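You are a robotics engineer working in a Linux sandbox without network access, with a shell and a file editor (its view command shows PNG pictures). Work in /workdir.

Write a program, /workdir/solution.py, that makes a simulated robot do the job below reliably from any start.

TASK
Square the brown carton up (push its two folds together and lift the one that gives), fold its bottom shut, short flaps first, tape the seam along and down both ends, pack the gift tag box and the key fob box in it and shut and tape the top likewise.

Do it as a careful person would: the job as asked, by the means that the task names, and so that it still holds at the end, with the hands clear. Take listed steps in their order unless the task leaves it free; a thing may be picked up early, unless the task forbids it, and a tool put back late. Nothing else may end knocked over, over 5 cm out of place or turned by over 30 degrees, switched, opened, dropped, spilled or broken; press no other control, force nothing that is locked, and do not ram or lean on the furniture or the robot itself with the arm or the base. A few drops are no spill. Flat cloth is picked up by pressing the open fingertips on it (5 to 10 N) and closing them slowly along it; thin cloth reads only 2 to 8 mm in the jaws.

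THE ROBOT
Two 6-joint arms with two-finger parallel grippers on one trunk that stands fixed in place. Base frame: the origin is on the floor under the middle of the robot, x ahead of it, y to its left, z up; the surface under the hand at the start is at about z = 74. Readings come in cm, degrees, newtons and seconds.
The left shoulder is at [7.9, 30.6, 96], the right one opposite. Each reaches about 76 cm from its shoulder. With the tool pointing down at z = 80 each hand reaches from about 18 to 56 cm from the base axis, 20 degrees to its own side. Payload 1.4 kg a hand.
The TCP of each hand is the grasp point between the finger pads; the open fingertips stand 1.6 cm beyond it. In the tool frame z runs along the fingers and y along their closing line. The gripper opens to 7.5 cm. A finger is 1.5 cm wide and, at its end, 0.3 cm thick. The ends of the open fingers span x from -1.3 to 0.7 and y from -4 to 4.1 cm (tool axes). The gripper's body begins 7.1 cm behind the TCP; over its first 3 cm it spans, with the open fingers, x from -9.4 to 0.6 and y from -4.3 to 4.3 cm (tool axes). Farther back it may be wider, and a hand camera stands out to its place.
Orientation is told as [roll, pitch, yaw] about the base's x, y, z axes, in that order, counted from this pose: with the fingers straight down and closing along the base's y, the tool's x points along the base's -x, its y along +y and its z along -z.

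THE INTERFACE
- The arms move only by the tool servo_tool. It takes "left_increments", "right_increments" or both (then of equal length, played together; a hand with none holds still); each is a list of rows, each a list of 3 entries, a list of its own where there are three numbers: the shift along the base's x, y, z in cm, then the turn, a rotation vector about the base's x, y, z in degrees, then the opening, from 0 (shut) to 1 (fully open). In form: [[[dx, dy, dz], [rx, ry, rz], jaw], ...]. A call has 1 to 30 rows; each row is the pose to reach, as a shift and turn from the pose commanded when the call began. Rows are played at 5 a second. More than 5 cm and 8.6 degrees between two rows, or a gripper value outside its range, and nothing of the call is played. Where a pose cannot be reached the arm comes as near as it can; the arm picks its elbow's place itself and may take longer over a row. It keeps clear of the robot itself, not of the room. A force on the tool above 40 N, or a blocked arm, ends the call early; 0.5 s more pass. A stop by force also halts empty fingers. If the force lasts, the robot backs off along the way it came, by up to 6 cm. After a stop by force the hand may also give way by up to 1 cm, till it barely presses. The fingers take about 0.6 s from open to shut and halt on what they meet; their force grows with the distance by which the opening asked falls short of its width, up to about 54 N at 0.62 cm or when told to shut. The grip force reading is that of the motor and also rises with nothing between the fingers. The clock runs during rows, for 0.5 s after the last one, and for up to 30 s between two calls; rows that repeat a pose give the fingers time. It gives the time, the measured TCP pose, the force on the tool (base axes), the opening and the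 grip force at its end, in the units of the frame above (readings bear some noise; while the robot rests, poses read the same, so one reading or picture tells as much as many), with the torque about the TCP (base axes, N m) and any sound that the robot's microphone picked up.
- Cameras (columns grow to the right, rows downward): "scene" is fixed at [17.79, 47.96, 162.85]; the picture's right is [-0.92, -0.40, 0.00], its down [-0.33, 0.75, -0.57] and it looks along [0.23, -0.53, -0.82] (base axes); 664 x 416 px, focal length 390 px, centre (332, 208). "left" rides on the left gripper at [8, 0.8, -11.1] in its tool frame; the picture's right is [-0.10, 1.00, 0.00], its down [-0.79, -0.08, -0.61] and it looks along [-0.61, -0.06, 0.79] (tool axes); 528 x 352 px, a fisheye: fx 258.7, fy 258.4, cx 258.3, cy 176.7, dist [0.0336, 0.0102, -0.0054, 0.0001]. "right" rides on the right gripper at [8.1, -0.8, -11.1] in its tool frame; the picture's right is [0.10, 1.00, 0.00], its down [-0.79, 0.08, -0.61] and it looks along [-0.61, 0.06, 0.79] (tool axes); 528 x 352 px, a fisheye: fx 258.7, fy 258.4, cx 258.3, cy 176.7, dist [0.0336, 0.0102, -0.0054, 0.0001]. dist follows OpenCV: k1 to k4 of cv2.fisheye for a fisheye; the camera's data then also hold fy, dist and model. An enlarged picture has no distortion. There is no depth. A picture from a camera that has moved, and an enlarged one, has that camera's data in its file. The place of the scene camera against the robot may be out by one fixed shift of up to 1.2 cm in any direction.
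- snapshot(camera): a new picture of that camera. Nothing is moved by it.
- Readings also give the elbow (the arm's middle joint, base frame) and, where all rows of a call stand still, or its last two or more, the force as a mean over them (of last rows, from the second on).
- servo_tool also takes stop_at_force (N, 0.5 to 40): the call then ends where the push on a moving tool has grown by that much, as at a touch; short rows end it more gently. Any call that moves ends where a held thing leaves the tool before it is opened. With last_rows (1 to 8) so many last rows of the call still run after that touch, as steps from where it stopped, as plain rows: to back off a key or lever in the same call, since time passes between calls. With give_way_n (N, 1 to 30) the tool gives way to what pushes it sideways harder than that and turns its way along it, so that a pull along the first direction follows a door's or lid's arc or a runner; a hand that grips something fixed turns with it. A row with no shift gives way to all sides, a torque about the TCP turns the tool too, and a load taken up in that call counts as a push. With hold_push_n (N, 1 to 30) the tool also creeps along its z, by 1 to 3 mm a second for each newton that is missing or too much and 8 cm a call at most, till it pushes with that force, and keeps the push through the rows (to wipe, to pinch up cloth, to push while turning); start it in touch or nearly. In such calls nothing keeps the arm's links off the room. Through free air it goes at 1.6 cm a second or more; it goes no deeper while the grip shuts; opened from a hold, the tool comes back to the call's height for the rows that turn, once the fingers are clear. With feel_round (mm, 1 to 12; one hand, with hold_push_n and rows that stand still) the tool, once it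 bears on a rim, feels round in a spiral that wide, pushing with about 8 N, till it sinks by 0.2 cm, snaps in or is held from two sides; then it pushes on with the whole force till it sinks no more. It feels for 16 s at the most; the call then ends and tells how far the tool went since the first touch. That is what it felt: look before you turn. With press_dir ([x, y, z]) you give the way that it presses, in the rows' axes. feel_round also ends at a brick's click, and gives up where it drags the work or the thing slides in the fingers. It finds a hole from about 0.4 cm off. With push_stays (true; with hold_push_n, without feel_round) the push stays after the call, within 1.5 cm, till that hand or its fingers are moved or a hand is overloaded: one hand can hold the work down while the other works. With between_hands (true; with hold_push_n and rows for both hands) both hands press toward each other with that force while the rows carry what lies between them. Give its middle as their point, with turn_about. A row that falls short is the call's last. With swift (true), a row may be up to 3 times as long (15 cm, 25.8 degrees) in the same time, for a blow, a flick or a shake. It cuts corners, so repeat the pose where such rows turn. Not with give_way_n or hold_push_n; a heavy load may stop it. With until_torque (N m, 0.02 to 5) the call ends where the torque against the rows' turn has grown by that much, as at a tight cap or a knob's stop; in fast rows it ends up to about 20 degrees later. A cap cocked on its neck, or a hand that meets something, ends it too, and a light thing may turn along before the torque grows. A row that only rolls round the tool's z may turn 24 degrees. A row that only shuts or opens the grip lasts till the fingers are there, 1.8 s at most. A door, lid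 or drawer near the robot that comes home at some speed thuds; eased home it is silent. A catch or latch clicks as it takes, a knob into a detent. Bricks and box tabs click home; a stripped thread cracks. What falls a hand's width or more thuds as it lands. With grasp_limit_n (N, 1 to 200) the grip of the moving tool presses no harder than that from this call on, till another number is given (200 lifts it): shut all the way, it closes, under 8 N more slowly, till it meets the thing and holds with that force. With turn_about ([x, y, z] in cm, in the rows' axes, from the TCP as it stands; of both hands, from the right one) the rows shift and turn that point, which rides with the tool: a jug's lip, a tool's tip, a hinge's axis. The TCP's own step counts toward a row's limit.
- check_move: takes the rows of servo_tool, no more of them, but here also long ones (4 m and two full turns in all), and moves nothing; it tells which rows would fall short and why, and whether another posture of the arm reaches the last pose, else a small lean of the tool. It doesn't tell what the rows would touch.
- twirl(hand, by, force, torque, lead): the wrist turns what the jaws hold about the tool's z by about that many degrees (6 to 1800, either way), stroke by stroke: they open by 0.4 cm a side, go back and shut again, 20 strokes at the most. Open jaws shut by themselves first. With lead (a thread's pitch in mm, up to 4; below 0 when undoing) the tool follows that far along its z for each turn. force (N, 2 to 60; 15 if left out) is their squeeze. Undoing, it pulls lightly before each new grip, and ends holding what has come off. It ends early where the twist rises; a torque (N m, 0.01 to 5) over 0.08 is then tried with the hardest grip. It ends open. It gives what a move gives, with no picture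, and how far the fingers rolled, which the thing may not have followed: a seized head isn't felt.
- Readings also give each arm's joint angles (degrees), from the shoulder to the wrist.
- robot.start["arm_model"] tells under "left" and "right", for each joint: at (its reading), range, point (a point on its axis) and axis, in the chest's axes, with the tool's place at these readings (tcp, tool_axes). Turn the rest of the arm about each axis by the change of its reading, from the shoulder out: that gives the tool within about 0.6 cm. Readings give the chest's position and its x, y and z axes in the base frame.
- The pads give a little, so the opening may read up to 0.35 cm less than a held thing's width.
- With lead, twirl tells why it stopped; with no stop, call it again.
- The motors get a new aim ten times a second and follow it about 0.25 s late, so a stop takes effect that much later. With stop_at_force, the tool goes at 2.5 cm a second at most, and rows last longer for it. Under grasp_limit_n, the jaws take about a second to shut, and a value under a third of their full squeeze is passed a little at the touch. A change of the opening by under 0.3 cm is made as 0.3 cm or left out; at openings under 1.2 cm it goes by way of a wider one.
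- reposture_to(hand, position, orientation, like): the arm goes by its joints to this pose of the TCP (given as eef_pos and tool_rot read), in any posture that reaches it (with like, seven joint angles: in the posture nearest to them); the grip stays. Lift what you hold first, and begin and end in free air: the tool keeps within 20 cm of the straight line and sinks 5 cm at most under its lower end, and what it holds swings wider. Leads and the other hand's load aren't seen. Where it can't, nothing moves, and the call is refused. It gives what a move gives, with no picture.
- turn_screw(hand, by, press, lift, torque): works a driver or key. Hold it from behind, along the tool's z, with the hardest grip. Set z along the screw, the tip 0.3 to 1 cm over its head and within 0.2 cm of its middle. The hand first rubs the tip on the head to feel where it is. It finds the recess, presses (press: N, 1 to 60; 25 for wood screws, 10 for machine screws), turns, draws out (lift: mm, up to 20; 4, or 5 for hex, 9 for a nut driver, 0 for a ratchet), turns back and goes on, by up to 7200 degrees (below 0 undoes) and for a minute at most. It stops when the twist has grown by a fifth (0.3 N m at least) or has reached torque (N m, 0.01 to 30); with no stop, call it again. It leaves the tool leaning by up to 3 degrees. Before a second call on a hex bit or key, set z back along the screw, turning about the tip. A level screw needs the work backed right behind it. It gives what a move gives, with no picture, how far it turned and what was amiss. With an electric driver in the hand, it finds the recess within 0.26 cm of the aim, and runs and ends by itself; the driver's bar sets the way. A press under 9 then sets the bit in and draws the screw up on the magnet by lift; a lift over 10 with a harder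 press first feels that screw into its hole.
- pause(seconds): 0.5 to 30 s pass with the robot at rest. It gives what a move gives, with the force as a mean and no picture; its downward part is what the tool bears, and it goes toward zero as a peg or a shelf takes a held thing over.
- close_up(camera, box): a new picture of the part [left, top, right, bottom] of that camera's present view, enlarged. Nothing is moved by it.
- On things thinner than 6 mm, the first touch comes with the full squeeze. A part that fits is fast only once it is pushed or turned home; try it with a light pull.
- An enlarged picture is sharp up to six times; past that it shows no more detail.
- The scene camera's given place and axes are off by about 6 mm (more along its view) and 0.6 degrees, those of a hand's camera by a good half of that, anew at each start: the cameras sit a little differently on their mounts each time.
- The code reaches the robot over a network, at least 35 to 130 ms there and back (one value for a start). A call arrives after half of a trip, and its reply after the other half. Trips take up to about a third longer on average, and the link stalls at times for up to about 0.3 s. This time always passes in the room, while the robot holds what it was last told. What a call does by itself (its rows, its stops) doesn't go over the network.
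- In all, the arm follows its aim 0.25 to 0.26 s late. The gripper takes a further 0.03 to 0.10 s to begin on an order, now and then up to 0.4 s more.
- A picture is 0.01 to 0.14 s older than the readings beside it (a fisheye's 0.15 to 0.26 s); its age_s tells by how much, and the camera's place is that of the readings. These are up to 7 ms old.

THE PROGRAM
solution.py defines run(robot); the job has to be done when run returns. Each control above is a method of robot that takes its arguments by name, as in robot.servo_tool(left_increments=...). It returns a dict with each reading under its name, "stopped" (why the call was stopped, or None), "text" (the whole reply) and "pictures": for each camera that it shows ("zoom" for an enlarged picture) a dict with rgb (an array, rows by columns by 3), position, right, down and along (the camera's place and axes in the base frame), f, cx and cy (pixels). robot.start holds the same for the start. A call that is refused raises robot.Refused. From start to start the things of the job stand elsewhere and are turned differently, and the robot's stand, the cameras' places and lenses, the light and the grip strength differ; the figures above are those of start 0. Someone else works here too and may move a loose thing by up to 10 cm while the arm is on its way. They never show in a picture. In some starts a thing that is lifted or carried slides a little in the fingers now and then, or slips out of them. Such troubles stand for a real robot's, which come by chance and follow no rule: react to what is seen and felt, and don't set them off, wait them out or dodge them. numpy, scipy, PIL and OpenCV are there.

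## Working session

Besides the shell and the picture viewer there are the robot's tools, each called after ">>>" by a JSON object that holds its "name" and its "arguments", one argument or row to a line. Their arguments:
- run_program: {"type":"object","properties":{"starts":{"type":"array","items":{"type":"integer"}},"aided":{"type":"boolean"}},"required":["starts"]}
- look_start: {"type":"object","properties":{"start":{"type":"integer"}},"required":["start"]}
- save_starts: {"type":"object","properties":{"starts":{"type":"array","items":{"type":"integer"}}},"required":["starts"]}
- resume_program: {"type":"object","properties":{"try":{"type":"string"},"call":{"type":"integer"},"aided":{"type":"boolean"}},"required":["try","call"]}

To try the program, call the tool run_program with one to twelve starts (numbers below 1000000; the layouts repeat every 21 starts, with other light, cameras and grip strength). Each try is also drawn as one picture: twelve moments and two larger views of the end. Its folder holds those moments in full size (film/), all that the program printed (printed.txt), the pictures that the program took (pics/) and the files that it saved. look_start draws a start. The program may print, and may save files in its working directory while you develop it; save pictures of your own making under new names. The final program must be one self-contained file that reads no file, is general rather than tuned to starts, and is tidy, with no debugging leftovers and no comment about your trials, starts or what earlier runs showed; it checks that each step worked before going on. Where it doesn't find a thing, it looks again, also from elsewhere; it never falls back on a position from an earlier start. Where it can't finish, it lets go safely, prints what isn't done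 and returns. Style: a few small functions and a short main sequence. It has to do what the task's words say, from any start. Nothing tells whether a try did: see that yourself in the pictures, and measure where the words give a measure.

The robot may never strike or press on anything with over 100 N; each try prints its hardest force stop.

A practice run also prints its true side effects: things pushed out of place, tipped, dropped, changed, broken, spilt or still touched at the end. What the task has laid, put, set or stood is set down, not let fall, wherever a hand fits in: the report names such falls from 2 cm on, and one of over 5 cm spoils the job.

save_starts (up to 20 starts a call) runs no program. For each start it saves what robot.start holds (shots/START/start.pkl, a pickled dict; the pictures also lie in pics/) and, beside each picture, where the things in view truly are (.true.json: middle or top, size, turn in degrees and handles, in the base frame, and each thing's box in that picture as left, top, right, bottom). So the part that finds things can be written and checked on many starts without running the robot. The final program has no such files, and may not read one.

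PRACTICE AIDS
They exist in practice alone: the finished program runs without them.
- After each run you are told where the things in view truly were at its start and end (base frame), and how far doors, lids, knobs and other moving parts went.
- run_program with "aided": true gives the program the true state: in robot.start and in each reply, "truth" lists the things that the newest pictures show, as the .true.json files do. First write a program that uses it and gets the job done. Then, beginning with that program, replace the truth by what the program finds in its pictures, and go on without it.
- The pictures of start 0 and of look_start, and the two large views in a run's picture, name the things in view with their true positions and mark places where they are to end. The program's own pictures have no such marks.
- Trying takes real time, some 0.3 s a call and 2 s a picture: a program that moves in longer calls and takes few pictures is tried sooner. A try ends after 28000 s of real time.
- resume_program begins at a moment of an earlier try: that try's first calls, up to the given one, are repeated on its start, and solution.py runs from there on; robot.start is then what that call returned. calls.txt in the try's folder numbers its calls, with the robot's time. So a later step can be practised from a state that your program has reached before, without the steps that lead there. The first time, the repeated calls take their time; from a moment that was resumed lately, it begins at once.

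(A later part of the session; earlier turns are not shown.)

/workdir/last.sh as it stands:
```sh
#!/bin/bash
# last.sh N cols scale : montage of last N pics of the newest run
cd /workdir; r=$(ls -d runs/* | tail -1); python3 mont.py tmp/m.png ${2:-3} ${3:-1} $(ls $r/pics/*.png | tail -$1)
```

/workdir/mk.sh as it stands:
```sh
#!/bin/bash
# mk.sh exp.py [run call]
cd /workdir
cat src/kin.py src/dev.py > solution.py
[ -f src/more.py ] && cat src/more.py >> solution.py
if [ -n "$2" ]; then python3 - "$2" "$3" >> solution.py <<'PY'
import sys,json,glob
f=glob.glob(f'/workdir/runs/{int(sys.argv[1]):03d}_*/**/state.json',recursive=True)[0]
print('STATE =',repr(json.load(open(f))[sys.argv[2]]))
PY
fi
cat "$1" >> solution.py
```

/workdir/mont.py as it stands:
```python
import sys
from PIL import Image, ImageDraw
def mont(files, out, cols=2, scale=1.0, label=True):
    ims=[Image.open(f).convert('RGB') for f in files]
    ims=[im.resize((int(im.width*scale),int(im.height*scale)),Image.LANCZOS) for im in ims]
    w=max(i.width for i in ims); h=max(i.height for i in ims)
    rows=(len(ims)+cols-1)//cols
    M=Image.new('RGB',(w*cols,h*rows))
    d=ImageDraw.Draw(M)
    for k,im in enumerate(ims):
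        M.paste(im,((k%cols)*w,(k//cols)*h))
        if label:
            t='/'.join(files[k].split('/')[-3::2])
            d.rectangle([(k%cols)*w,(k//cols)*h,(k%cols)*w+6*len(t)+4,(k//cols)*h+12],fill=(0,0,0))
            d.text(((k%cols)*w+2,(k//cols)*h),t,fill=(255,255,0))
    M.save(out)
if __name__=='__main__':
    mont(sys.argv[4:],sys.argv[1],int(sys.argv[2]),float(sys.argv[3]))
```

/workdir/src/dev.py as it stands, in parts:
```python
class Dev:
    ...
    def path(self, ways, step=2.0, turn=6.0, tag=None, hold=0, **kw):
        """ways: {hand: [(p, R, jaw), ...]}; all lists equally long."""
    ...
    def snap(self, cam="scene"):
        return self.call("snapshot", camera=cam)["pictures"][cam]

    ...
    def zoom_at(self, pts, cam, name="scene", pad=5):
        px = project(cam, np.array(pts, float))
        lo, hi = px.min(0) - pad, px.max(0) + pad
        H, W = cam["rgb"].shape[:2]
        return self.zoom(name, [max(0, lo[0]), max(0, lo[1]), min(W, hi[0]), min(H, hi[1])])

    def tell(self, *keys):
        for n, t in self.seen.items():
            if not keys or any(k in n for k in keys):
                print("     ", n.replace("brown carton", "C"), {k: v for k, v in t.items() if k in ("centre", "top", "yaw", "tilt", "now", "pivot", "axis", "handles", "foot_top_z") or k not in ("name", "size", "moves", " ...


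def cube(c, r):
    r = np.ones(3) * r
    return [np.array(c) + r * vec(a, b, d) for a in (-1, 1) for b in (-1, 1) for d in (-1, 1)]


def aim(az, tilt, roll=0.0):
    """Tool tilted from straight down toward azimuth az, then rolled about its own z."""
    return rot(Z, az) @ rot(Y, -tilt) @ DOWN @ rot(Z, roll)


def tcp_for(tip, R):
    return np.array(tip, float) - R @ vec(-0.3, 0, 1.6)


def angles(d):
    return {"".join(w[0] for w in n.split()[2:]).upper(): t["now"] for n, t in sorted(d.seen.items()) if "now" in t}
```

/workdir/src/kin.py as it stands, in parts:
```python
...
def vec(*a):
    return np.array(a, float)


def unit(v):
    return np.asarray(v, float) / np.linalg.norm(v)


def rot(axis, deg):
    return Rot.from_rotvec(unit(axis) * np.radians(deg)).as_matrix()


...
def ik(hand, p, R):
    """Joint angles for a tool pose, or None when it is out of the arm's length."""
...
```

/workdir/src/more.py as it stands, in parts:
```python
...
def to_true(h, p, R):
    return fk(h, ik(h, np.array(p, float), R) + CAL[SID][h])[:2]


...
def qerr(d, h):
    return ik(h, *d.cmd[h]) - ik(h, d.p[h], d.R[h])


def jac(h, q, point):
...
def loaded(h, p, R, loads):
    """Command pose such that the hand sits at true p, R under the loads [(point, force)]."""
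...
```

View /workdir/tmp/m.png

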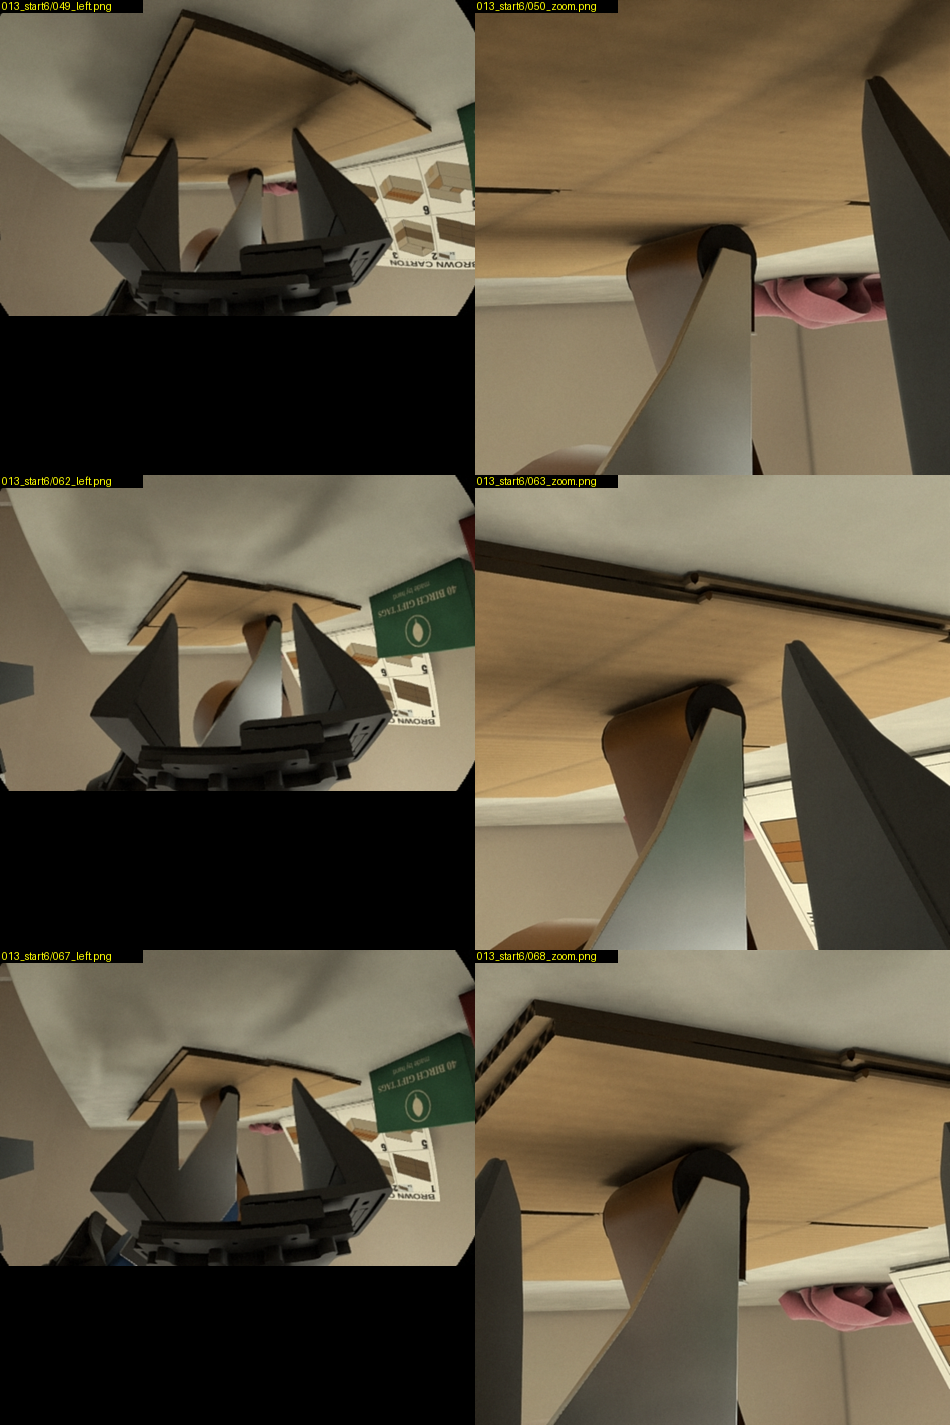

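```bash
cd /workdir
cat >> src/more.py <<'EOF'

TIP = vec(-0.3, 0, 1.6)


def tip_cmd(h, tip, R, push=(0, 0, 0), jaw=None):
    return (*loaded(h, tcp_for(tip, R), R, [(np.array(tip, float), -np.array(push, float))]), jaw)


def tip_now(d, h):
    p, R = to_true(h, d.p[h], d.R[h])
    tip = p + R @ TIP
    q = ik(h, p, R)
    W = 1 / vec(.5, .6, .5, .08, .08, .06)
    F = np.linalg.lstsq(jac(h, q, tip)[0] * W[:, None], -np.radians(qerr(d, h)) * K * W, rcond=None)[0]
    return tip, R, F


def tips(d, tag, hands=("left", "right")):
    print(f"[{d.n}] {tag}", *[f"{h[0]} {tip_now(d, h)[0].round(1)} F {tip_now(d, h)[2].round(0)}" for h in hands], d.r["stopped"] or "", "".join(l for l in d.r["text"].split("\n") if "sound" in l or "hear" in l))


def scene_of(d):
    sc = {k: np.array(v) for k, v in d.mem["sc"].items()}; sc["rgb"] = np.zeros((416, 664, 3))
    return sc


def body(d):
    t = d.truth["brown carton"]
    return {k: t[k] for k in ("centre", "yaw", "tilt")}

EOF
cat > exp/e8.py <<'EOF'
def run(robot):
    d = Dev(robot)
    sc = robot.start["pictures"]["scene"]
    d.mem["sc"] = {k: v for k, v in sc.items() if k != "rgb"}
    C = d.truth["brown carton"]
    c = np.array(C["centre"]); u = rot(Z, C["yaw"]) @ X   # to the right
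    R = aim(0, 15)
    m = c + u * 7.5; m[2] = 75.5
    d.path({"right": [tip_cmd("right", m + Z * 12, R, jaw=1), tip_cmd("right", m + Z * 1.5, R)]})
    d.path({"right": [tip_cmd("right", m, R), tip_cmd("right", m, R, [0, 0, -8])]}, step=0.5); tips(d, "press", ["right"])
    m2 = vec(40, -10, 75.5)
    d.path({"right": [tip_cmd("right", m2, R, [0, 0, -8])]}, step=1); tips(d, "dragged", ["right"])
    d.path({"right": [tip_cmd("right", m2, R), tip_cmd("right", m2 + Z * 6, R)]}, step=1)
    d.snap(); print(body(d), d.seen.keys())
    t = d.seen["brown carton inside"]; u = rot(Z, t["yaw"]) @ X
    c = np.array(t["top"]) + np.cross(Z, u) * 4.45; c[2] = 74.3
    d.mem["c"], d.mem["u"] = c, u
    RL, RR = aim(-50, 35), aim(40, 35)
    L = c - u * 11.0; H = c + u * 11.0
    d.path({"left": [tip_cmd("left", L - u * 1.5 + Z * 12, RL, jaw=0), tip_cmd("left", L - u * 1.5 + Z * 1.5, RL)],
            "right": [tip_cmd("right", H + u * 17 + Z * 6, RR, jaw=0), tip_cmd("right", H + u * 17 + Z * 1.5, RR)]})
    d.path({"left": [tip_cmd("left", L - u * 1.5, RL), tip_cmd("left", L - u * 1.5, RL, [0, 0, -4])],
            "right": [tip_cmd("right", H + u * 17, RR), tip_cmd("right", H + u * 17, RR, [0, 0, -4])]}, step=0.5); tips(d, "table")
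    zr = tip_now(d, "right")[0][2] + 0.3
    H[2] = zr
    d.path({"right": [tip_cmd("right", H + u * 17 + Z * .3, RR), tip_cmd("right", H + u * 17, RR)]}, step=0.5); tips(d, "off")
    for s in (16, 15, 14.3):
        d.path({"right": [tip_cmd("right", H + u * s, RR)]}, step=0.5); tips(d, f"in {s}")
    d.path({"right": [tip_cmd("right", H + u * 14.3, RR, -u * 6)]}, step=0.5); tips(d, f"push")
    d.snap("right"); d.snap("left"); d.snap(); print(angles(d)); d.tell("inside")
    p0 = tip_now(d, "right")[0]
    for t in (4, 8, 15, 30, 45, 60, 75, 90):
        a = np.radians(t)
        p = p0 + u * (15 * np.cos(a) - 15) + Z * 15 * np.sin(a)
        d.path({"right": [tip_cmd("right", p, RR, unit(L - p) * 4)]}, step=1); tips(d, f"arc {t}")
        print(angles(d))
        if t in (15, 45, 90):
            d.zoom_at(cube(c + u * 7 + Z * 6, [14, 20, 8]), sc)
    d.snap("right"); d.snap("left")
EOF
./mk.sh exp/e8.py
```

```text
(no output)
```

>>> {"name": "run_program", "arguments": {
  "starts": [6],
  "aided": true
}}

```text
start 6: the program ran to its end; ended at 41 s after 28 calls; force stops 0; side effects: carton right is still touched; carton back is still touched; carton left is still touched; picture: runs/014_start6/film.png
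truly, at the start (base frame, cm): brown carton middle [51.2, -11.2, 74.2], turned -90.0 degrees; gift tag box middle [60.7, 9.0, 77.7], turned -160.0 degrees; brown carton inside top [46.7, -11.2, 81.8], turned -90.0 degrees; key fob box middle [51.6, 20.3, 77.0], turned -180.0 degrees; brown carton back bottom flap middle [42.3, -26.2, 75.1], turned to 0.0 degrees (shut 90.0, open 0.0); blue tape gun middle [52.2, -50.2, 76.9], turned 0.0 degrees; brown carton back wall middle [51.2, -26.2, 75.1], turned to 178.0 degrees (shut 90.0, open 0.0)
truly, at the end (base frame, cm): brown carton middle [45.4, 1.6, 78.9], turned -92.0 degrees; gift tag box middle [61.4, 9.5, 77.7], turned -165.0 degrees; brown carton inside top [41.1, 5.0, 85.8], turned -92.0 degrees; key fob box middle [51.6, 20.3, 77.0], turned -180.0 degrees; brown carton left wall middle [45.5, 5.0, 78.0], turned to 2.4 degrees (shut 90.0, open 0.0); brown carton right wall middle [44.9, -15.0, 87.2], turned to 2.4 degrees (shut 90.0, open 0.0); brown carton right bottom flap middle [36.4, -14.7, 87.2], turned to -0.0 degrees (shut 90.0, open 0.0); brown carton left bottom flap middle [37.0, 5.3, 78.0], turned to 0.0 degrees (shut 90.0, open 0.0); brown carton left top flap middle [54.0, 4.7, 78.0], turned to -0.2 degrees (shut 90.0, open 0.0); brown carton back wall middle [45.0, -11.5, 86.3], turned to 177.6 degrees (shut 90.0, open 0.0); brown carton right top flap middle [53.3, -15.2, 87.2], turned to -0.0 degrees (shut 90.0, open 0.0); brown carton back bottom flap middle [36.1, -11.2, 86.3], turned to 0.0 degrees (shut 90.0, open 0.0); brown carton front bottom flap middle [36.5, 1.9, 78.9], turned to 0.1 degrees (shut 90.0, open 0.0); brown carton front top flap middle [54.3, 1.3, 78.9], turned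 to 0.1 degrees (shut 90.0, open 0.0); brown carton back top flap middle [53.9, -11.8, 86.3], turned to 0.0 degrees (shut 90.0, open 0.0); blue tape gun middle [52.2, -50.2, 76.9], turned 0.0 degrees
truly, parts that move: brown carton back bottom flap turns from 90 (shut) to 0 (open) degrees: 0 at the start, 0 to 0 on the way, 0 at the end; brown carton back wall turns from 90 (shut) to 0 (open) degrees: 178 at the start, 177.6 to 178 on the way, 177.6 at the end; brown carton front bottom flap turns from 90 (shut) to 0 (open) degrees: 0 at the start, 0 to 0.1 on the way, 0.1 at the end; brown carton left wall turns from 90 (shut) to 0 (open) degrees: 2 at the start, 2 to 2.4 on the way, 2.4 at the end; brown carton back top flap turns from 90 (shut) to 0 (open) degrees: 0 at the start, 0 to 0 on the way, 0 at the end; brown carton front top flap turns from 90 (shut) to 0 (open) degrees: 0 at the start, 0 to 0.1 on the way, 0.1 at the end; brown carton left bottom flap turns from 90 (shut) to 0 (open) degrees: 0 at the start, 0 to 0 on the way, 0 at the end; brown carton left top flap turns from 90 (shut) to 0 (open) degrees: 0 at the start, -0.2 to 0 on the way, -0.2 at the end
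 tape gun'])
[7] table l [43.9  8.1 74.2] F [-1.  0.  5.] r [ 41.8 -32.5  74.3] F [-1. -0.  4.]  
[8] off l [43.9  8.1 74.2] F [-1.  1.  5.] r [ 41.9 -32.5  74.7] F [-0. -0.  1.]  
[9] in 16 l [43.9  8.1 74.2] F [-1.  1.  5.] r [ 41.8 -31.5  74.5] F [-0.  0. -0.]  
[10] in 15 l [43.9  8.1 74.2] F [-1.  1.  5.] r [ 41.9 -30.6  74.5] F [ 0.  0. -1.]  
[11] in 14.3 l [43.9  8.1 74.2] F [-1.  1.  5.] r [ 42.  -30.1  74.4] F [ 0.  0. -1.]  
[12] push l [43.9  8.1 74.2] F [-1.  1.  5.] r [ 41.6 -29.1  74.6] F [-1. -5.  1.]  
{'BBF': 0.0, 'BTF': 0.0, 'BW': 178.0, 'FBF': 0.1, 'FTF': 0.1, 'LBF': 0.0, 'LTF': -0.2, 'LW': 2.0, 'RBF': -0.0, 'RTF': -0.0, 'RW': 2.0}
      C inside {'top': [39.0, -3.0, 81.8], 'yaw': -94.0}
[16] arc 4 l [43.9  8.1 74.2] F [-1.  0.  5.] r [ 41.4 -29.1  75.5] F [-0. -4.  0.]  
{'BBF': 0.0, 'BTF': 0.0, 'BW': 178.0, 'FBF': 0.1, 'FTF': 0.1, 'LBF': 0.0, 'LTF': -0.2, 'LW': 2.0, 'RBF': -0.0, 'RTF': -0.0, 'RW': 2.0}
[17] arc 8 l [43.9  8.1 74.2] F [-1.  1.  5.] r [ 41.2 -29.   76.4] F [ 0. -4. -1.]  
{'BBF': 0.0, 'BTF': 0.0, 'BW': 178.0, 'FBF': 0.1, 'FTF': 0.1, 'LBF': 0.0, 'LTF': -0.2, 'LW': 2.0, 'RBF': -0.0, 'RTF': -0.0, 'RW': 2.0}
[18] arc 15 l [43.9  8.2 74.2] F [-1.  0.  5.] r [ 41.3 -28.8  78.1] F [-0. -4. -1.]  
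{'BBF': 0.0, 'BTF': 0.0, 'BW': 178.0, 'FBF': 0.1, 'FTF': 0.1, 'LBF': 0.0, 'LTF': -0.2, 'LW': 2.0, 'RBF': -0.0, 'RTF': -0.0, 'RW': 2.0}
[20] arc 30 l [43.9  8.2 74.2] F [-1.  1.  5.] r [ 41.5 -28.1  81.7] F [-0. -6.  0.]  
{'BBF': 0.0, 'BTF': 0.0, 'BW': 178.0, 'FBF': 0.1, 'FTF': 0.1, 'LBF': 0.0, 'LTF': -0.2, 'LW': 2.0, 'RBF': -0.0, 'RTF': -0.0, 'RW': 2.0}
[21] arc 45 l [44.2  8.8 74.2] F [-0.  2.  5.] r [ 42.1 -26.6  84.8] F [ 0. -7.  0.]  
{'BBF': 0.0, 'BTF': 0.0, 'BW': 177.9, 'FBF': 0.1, 'FTF': 0.1, 'LBF': 0.0, 'LTF': -0.2, 'LW': 2.1, 'RBF': -0.0, 'RTF': -0.0, 'RW': 2.1}
[23] arc 60 l [44.4  9.2 74.2] F [-0.  3.  6.] r [ 42.9 -25.2  87.4] F [  0. -10.   2.]  
{'BBF': 0.0, 'BTF': 0.0, 'BW': 177.8, 'FBF': 0.1, 'FTF': 0.1, 'LBF': 0.0, 'LTF': -0.2, 'LW': 2.3, 'RBF': -0.0, 'RTF': -0.0, 'RW': 2.3}
[24] arc 75 l [45.  10.8 74.2] F [-0.  6.  7.] r [ 43.4 -22.7  89.3] F [ -0. -12.   5.]  
{'BBF': 0.0, 'BTF': 0.0, 'BW': 177.7, 'FBF': 0.1, 'FTF': 0.1, 'LBF': 0.0, 'LTF': -0.2, 'LW': 2.4, 'RBF': -0.0, 'RTF': -0.0, 'RW': 2.4}
[25] arc 90 l [45.3 11.7 74.2] F [-0.  7.  8.] r [ 44.5 -21.1  90.5] F [ -0. -16.   7.]  
{'BBF': 0.0, 'BTF': 0.0, 'BW': 177.6, 'FBF': 0.1, 'FTF': 0.1, 'LBF': 0.0, 'LTF': -0.2, 'LW': 2.4, 'RBF': -0.0, 'RTF': -0.0, 'RW': 2.4}
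```

```bash
cd /workdir; head -12 runs/014*/printed.txt; ./last.sh 8 3 0.8
```

```text
[2] press r [ 50.9 -18.7  75.4] F [0. 0. 7.]  
[3] dragged r [ 41.7 -10.6  75.4] F [ 3. -1.  5.]  
{'centre': [43.4, -4.6, 74.2], 'yaw': -93.0, 'tilt': 0} dict_keys(['brown carton', 'gift tag box', 'brown carton inside', 'key fob box', 'brown carton front bottom flap', 'brown carton back wall', 'brown carton left bottom flap', 'brown carton left wall', 'brown carton back bottom flap', 'brown carton front top flap', 'brown carton left top flap', 'brown carton back top flap', 'blue tape gun'])
[7] table l [43.9  8.1 74.2] F [-1.  0.  5.] r [ 41.8 -32.5  74.3] F [-1. -0.  4.]  
[8] off l [43.9  8.1 74.2] F [-1.  1.  5.] r [ 41.9 -32.5  74.7] F [-0. -0.  1.]  
[9] in 16 l [43.9  8.1 74.2] F [-1.  1.  5.] r [ 41.8 -31.5  74.5] F [-0.  0. -0.]  
[10] in 15 l [43.9  8.1 74.2] F [-1.  1.  5.] r [ 41.9 -30.6  74.5] F [ 0.  0. -1.]  
[11] in 14.3 l [43.9  8.1 74.2] F [-1.  1.  5.] r [ 42.  -30.1  74.4] F [ 0.  0. -1.]  
[12] push l [43.9  8.1 74.2] F [-1.  1.  5.] r [ 41.6 -29.1  74.6] F [-1. -5.  1.]  
{'BBF': 0.0, 'BTF': 0.0, 'BW': 178.0, 'FBF': 0.1, 'FTF': 0.1, 'LBF': 0.0, 'LTF': -0.2, 'LW': 2.0, 'RBF': -0.0, 'RTF': -0.0, 'RW': 2.0}
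      C inside {'top': [39.0, -3.0, 81.8], 'yaw': -94.0}
[16] arc 4 l [43.9  8.1 74.2] F [-1.  0.  5.] r [ 41.4 -29.1  75.5] F [-0. -4.  0.]  
```

View /workdir/tmp/m.png

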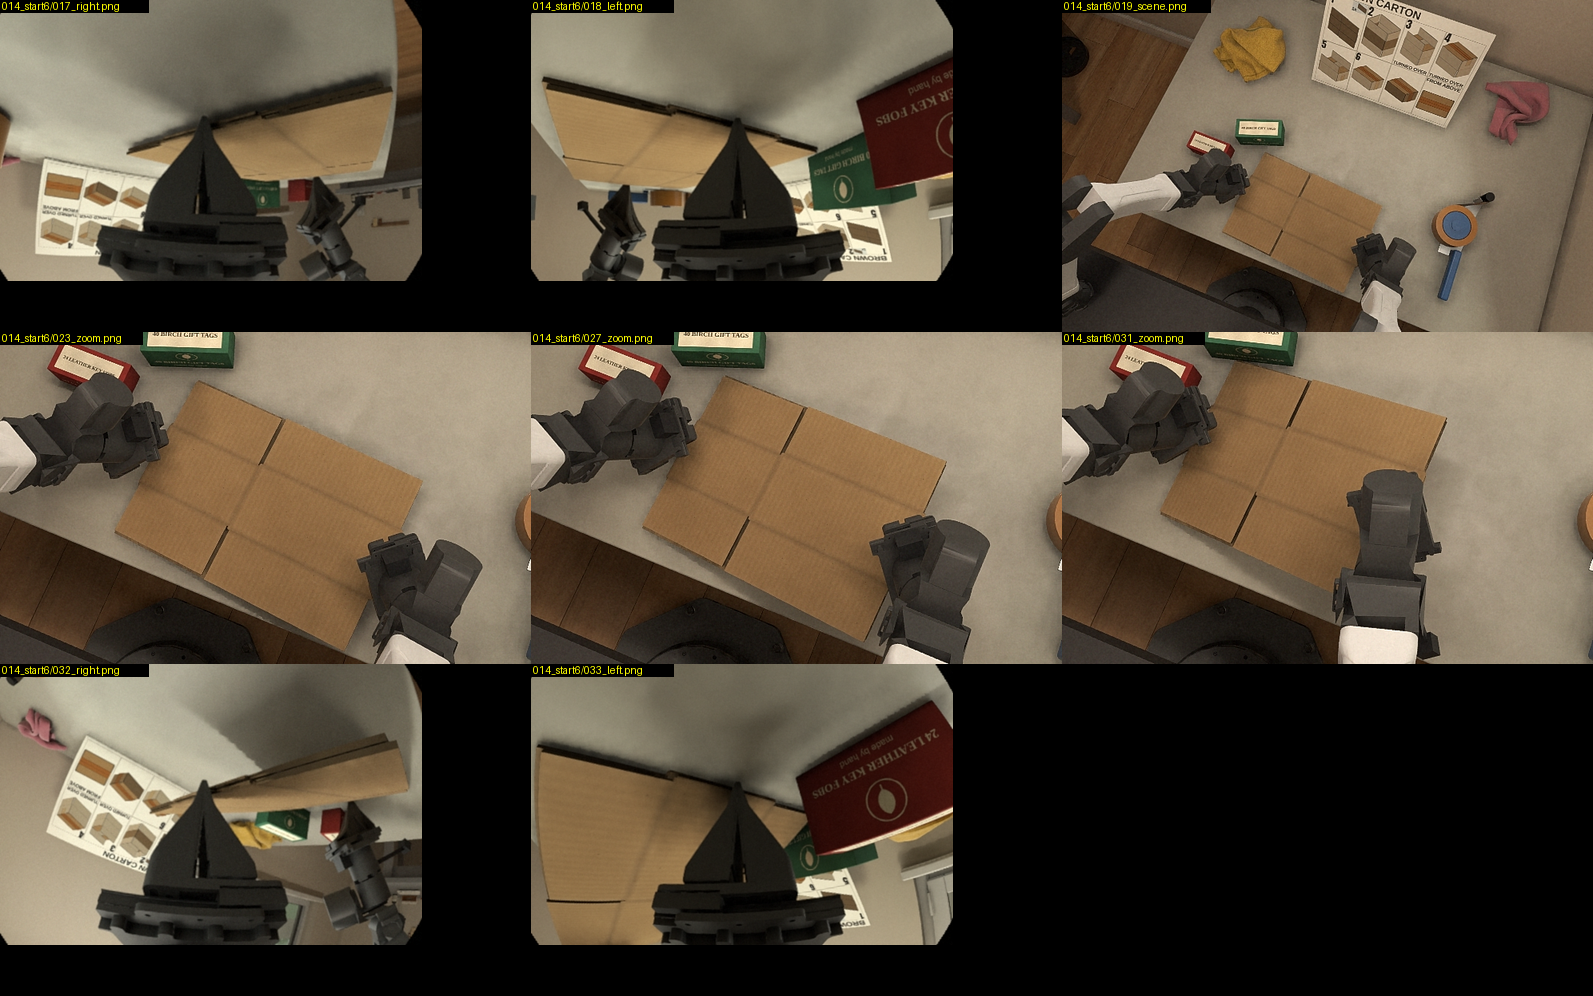

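```bash
cd /workdir && ls && ls runs exp src && cat src/kin.py
```

```text
exp
fit2.py
fit3.py
fitcam.py
last.sh
mk.sh
mont.py
pic.py
pics
runs
shots
solution.py
src
start0
td.py
tmp
exp:
e1.py
e2.py
e3.py
e4.py
e5.py
e6.py
e7.py
e8.py

runs:
002_start1
003_start1
004_start1
005_start6
006_start16
007_start16
008_start13
008_start6
009_start6
010_start6
011_start6
012_start6
013_start6
014_start6

src:
dev.py
kin.py
more.py
import numpy as np
import cv2
from scipy.spatial.transform import Rotation as Rot
np.set_printoptions(precision=2, suppress=True, linewidth=160)

DOWN = np.diag([-1.0, 1.0, -1.0])
X, Y, Z = np.eye(3)


def vec(*a):
    return np.array(a, float)


def unit(v):
    return np.asarray(v, float) / np.linalg.norm(v)


def rot(axis, deg):
    return Rot.from_rotvec(unit(axis) * np.radians(deg)).as_matrix()


def rotvec(R):
    return Rot.from_matrix(R).as_rotvec(degrees=True)


def from_rotvec(v):
    return Rot.from_rotvec(v, degrees=True).as_matrix()


def from_rpy(rpy):
    return Rot.from_euler("xyz", rpy, degrees=True).as_matrix() @ DOWN


def to_rpy(R):
    return Rot.from_matrix(R @ DOWN.T).as_euler("xyz", degrees=True)


def tool_axes(z, x=None, y=None):
    z = unit(z)
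    if x is None:
        x = np.cross(y, z)
    x = unit(x - z * (z @ x))
    return np.column_stack([x, np.cross(z, x), z])


LIMITS = np.array([[-148, 148], [-88, 118], [2, 175], [-88, 88], [-88, 88], [-118, 118]], float)


def base_of(hand):
    return vec(6, 30 if hand == "left" else -30, 96)


def joints_of(hand, reading):
    a = reading
    s = -1 if hand == "left" else 1
    return vec(s * a[0], a[1], a[3], a[4], s * (a[5] - 90), s * a[6])


def reading_of(hand, q):
    s = -1 if hand == "left" else 1
    return [s * q[0], q[1], 0.0, q[2], q[3], 90 + s * q[4], s * q[5]]


def fk(hand, q):
    R = rot(Z, q[0]); p = base_of(hand) + R @ vec(2, 0, 0); pts = [p]
    R = R @ rot(Y, q[1]); p = p + R @ vec(0, 0, 26.4); pts.append(p)
    R = R @ rot(Y, q[2] - 90); p = p + R @ vec(24.5, 0, 6); pts.append(p)
    R = R @ rot(Y, q[3]); p = p + R @ vec(7.4, 0, 0); pts.append(p)
    R = R @ rot(Z, -q[4]) @ rot(X, q[5]) @ np.array([[0, 0, 1], [0, 1, 0], [-1, 0, 0.]])
    p = p + R @ vec(4.4, 0, 16.63); pts.append(p)
    return p, R, np.array(pts)


def ik(hand, p, R):
    """Joint angles for a tool pose, or None when it is out of the arm's length."""
    w = p - R @ vec(4.4, 0, 16.63) - base_of(hand)
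    q1 = np.degrees(np.arctan2(w[1], w[0]))
    A = rot(Z, -q1)
    z, w = A @ R[:, 2], A @ w
    q5 = -np.degrees(np.arcsin(np.clip(z[1], -1, 1)))
    pitch = np.degrees(np.arctan2(-z[2], z[0]))
    B = rot(Y, pitch) @ rot(Z, -q5)
    y = B.T @ A @ R[:, 1]
    q6 = np.degrees(np.arctan2(y[2], y[1]))
    j = w - rot(Y, pitch) @ vec(7.4, 0, 0) - vec(2, 0, 0)
    d, a, b = np.hypot(j[0], j[2]), 26.4, np.hypot(24.5, 6)
    if not abs(a - b) < d < a + b:
        return None
    q2 = np.degrees(np.arctan2(j[0], j[2]) - np.arccos((a * a + d * d - b * b) / (2 * a * d)))
    q3 = np.degrees(np.pi - np.arccos((a * a + b * b - d * d) / (2 * a * b)) + np.arctan2(6, 24.5))
    q4 = (pitch - q2 - q3 + 90 + 180) % 360 - 180
    return vec(q1, q2, q3, q4, q5, q6)


def margin(hand, p, R):
    q = ik(hand, p, R)
    if q is None:
        return -99.0
    return float(min((q - LIMITS[:, 0]).min(), (LIMITS[:, 1] - q).min(), q[2] - 13.8 - 10))


def project(cam, pts):
    d = np.asarray(pts, float) - cam["position"]
    x, y, z = d @ cam["right"], d @ cam["down"], d @ cam["along"]
    if cam.get("model") == "fisheye":
        r = np.hypot(x, y) + 1e-9
        t = np.arctan2(r, z)
        k = cam["dist"]
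        s = t * (1 + t**2 * (k[0] + t**2 * (k[1] + t**2 * (k[2] + t**2 * k[3])))) / r
    else:
        s = 1 / np.maximum(z, 1e-3)
    return np.stack([cam["cx"] + cam["f"] * x * s, cam["cy"] + cam.get("fy", cam["f"]) * y * s], -1)


def rays(cam, px):
    px = np.asarray(px, float)
    x, y = (px[..., 0] - cam["cx"]) / cam["f"], (px[..., 1] - cam["cy"]) / cam.get("fy", cam["f"])
    z = np.ones_like(x)
    if cam.get("model") == "fisheye":
        r = np.hypot(x, y) + 1e-9
        k, t = cam["dist"], r
        for _ in range(8):
            t = r / (1 + t**2 * (k[0] + t**2 * (k[1] + t**2 * (k[2] + t**2 * k[3]))))
        x, y, z = x * np.sin(t) / r, y * np.sin(t) / r, np.cos(t)
    d = x[..., None] * cam["right"] + y[..., None] * cam["down"] + z[..., None] * cam["along"]
    return d / np.linalg.norm(d, axis=-1, keepdims=True)


def on_plane(cam, px, height):
    d = rays(cam, px)
    return cam["position"] + d * ((height - cam["position"][2]) / d[..., 2])[..., None]
```

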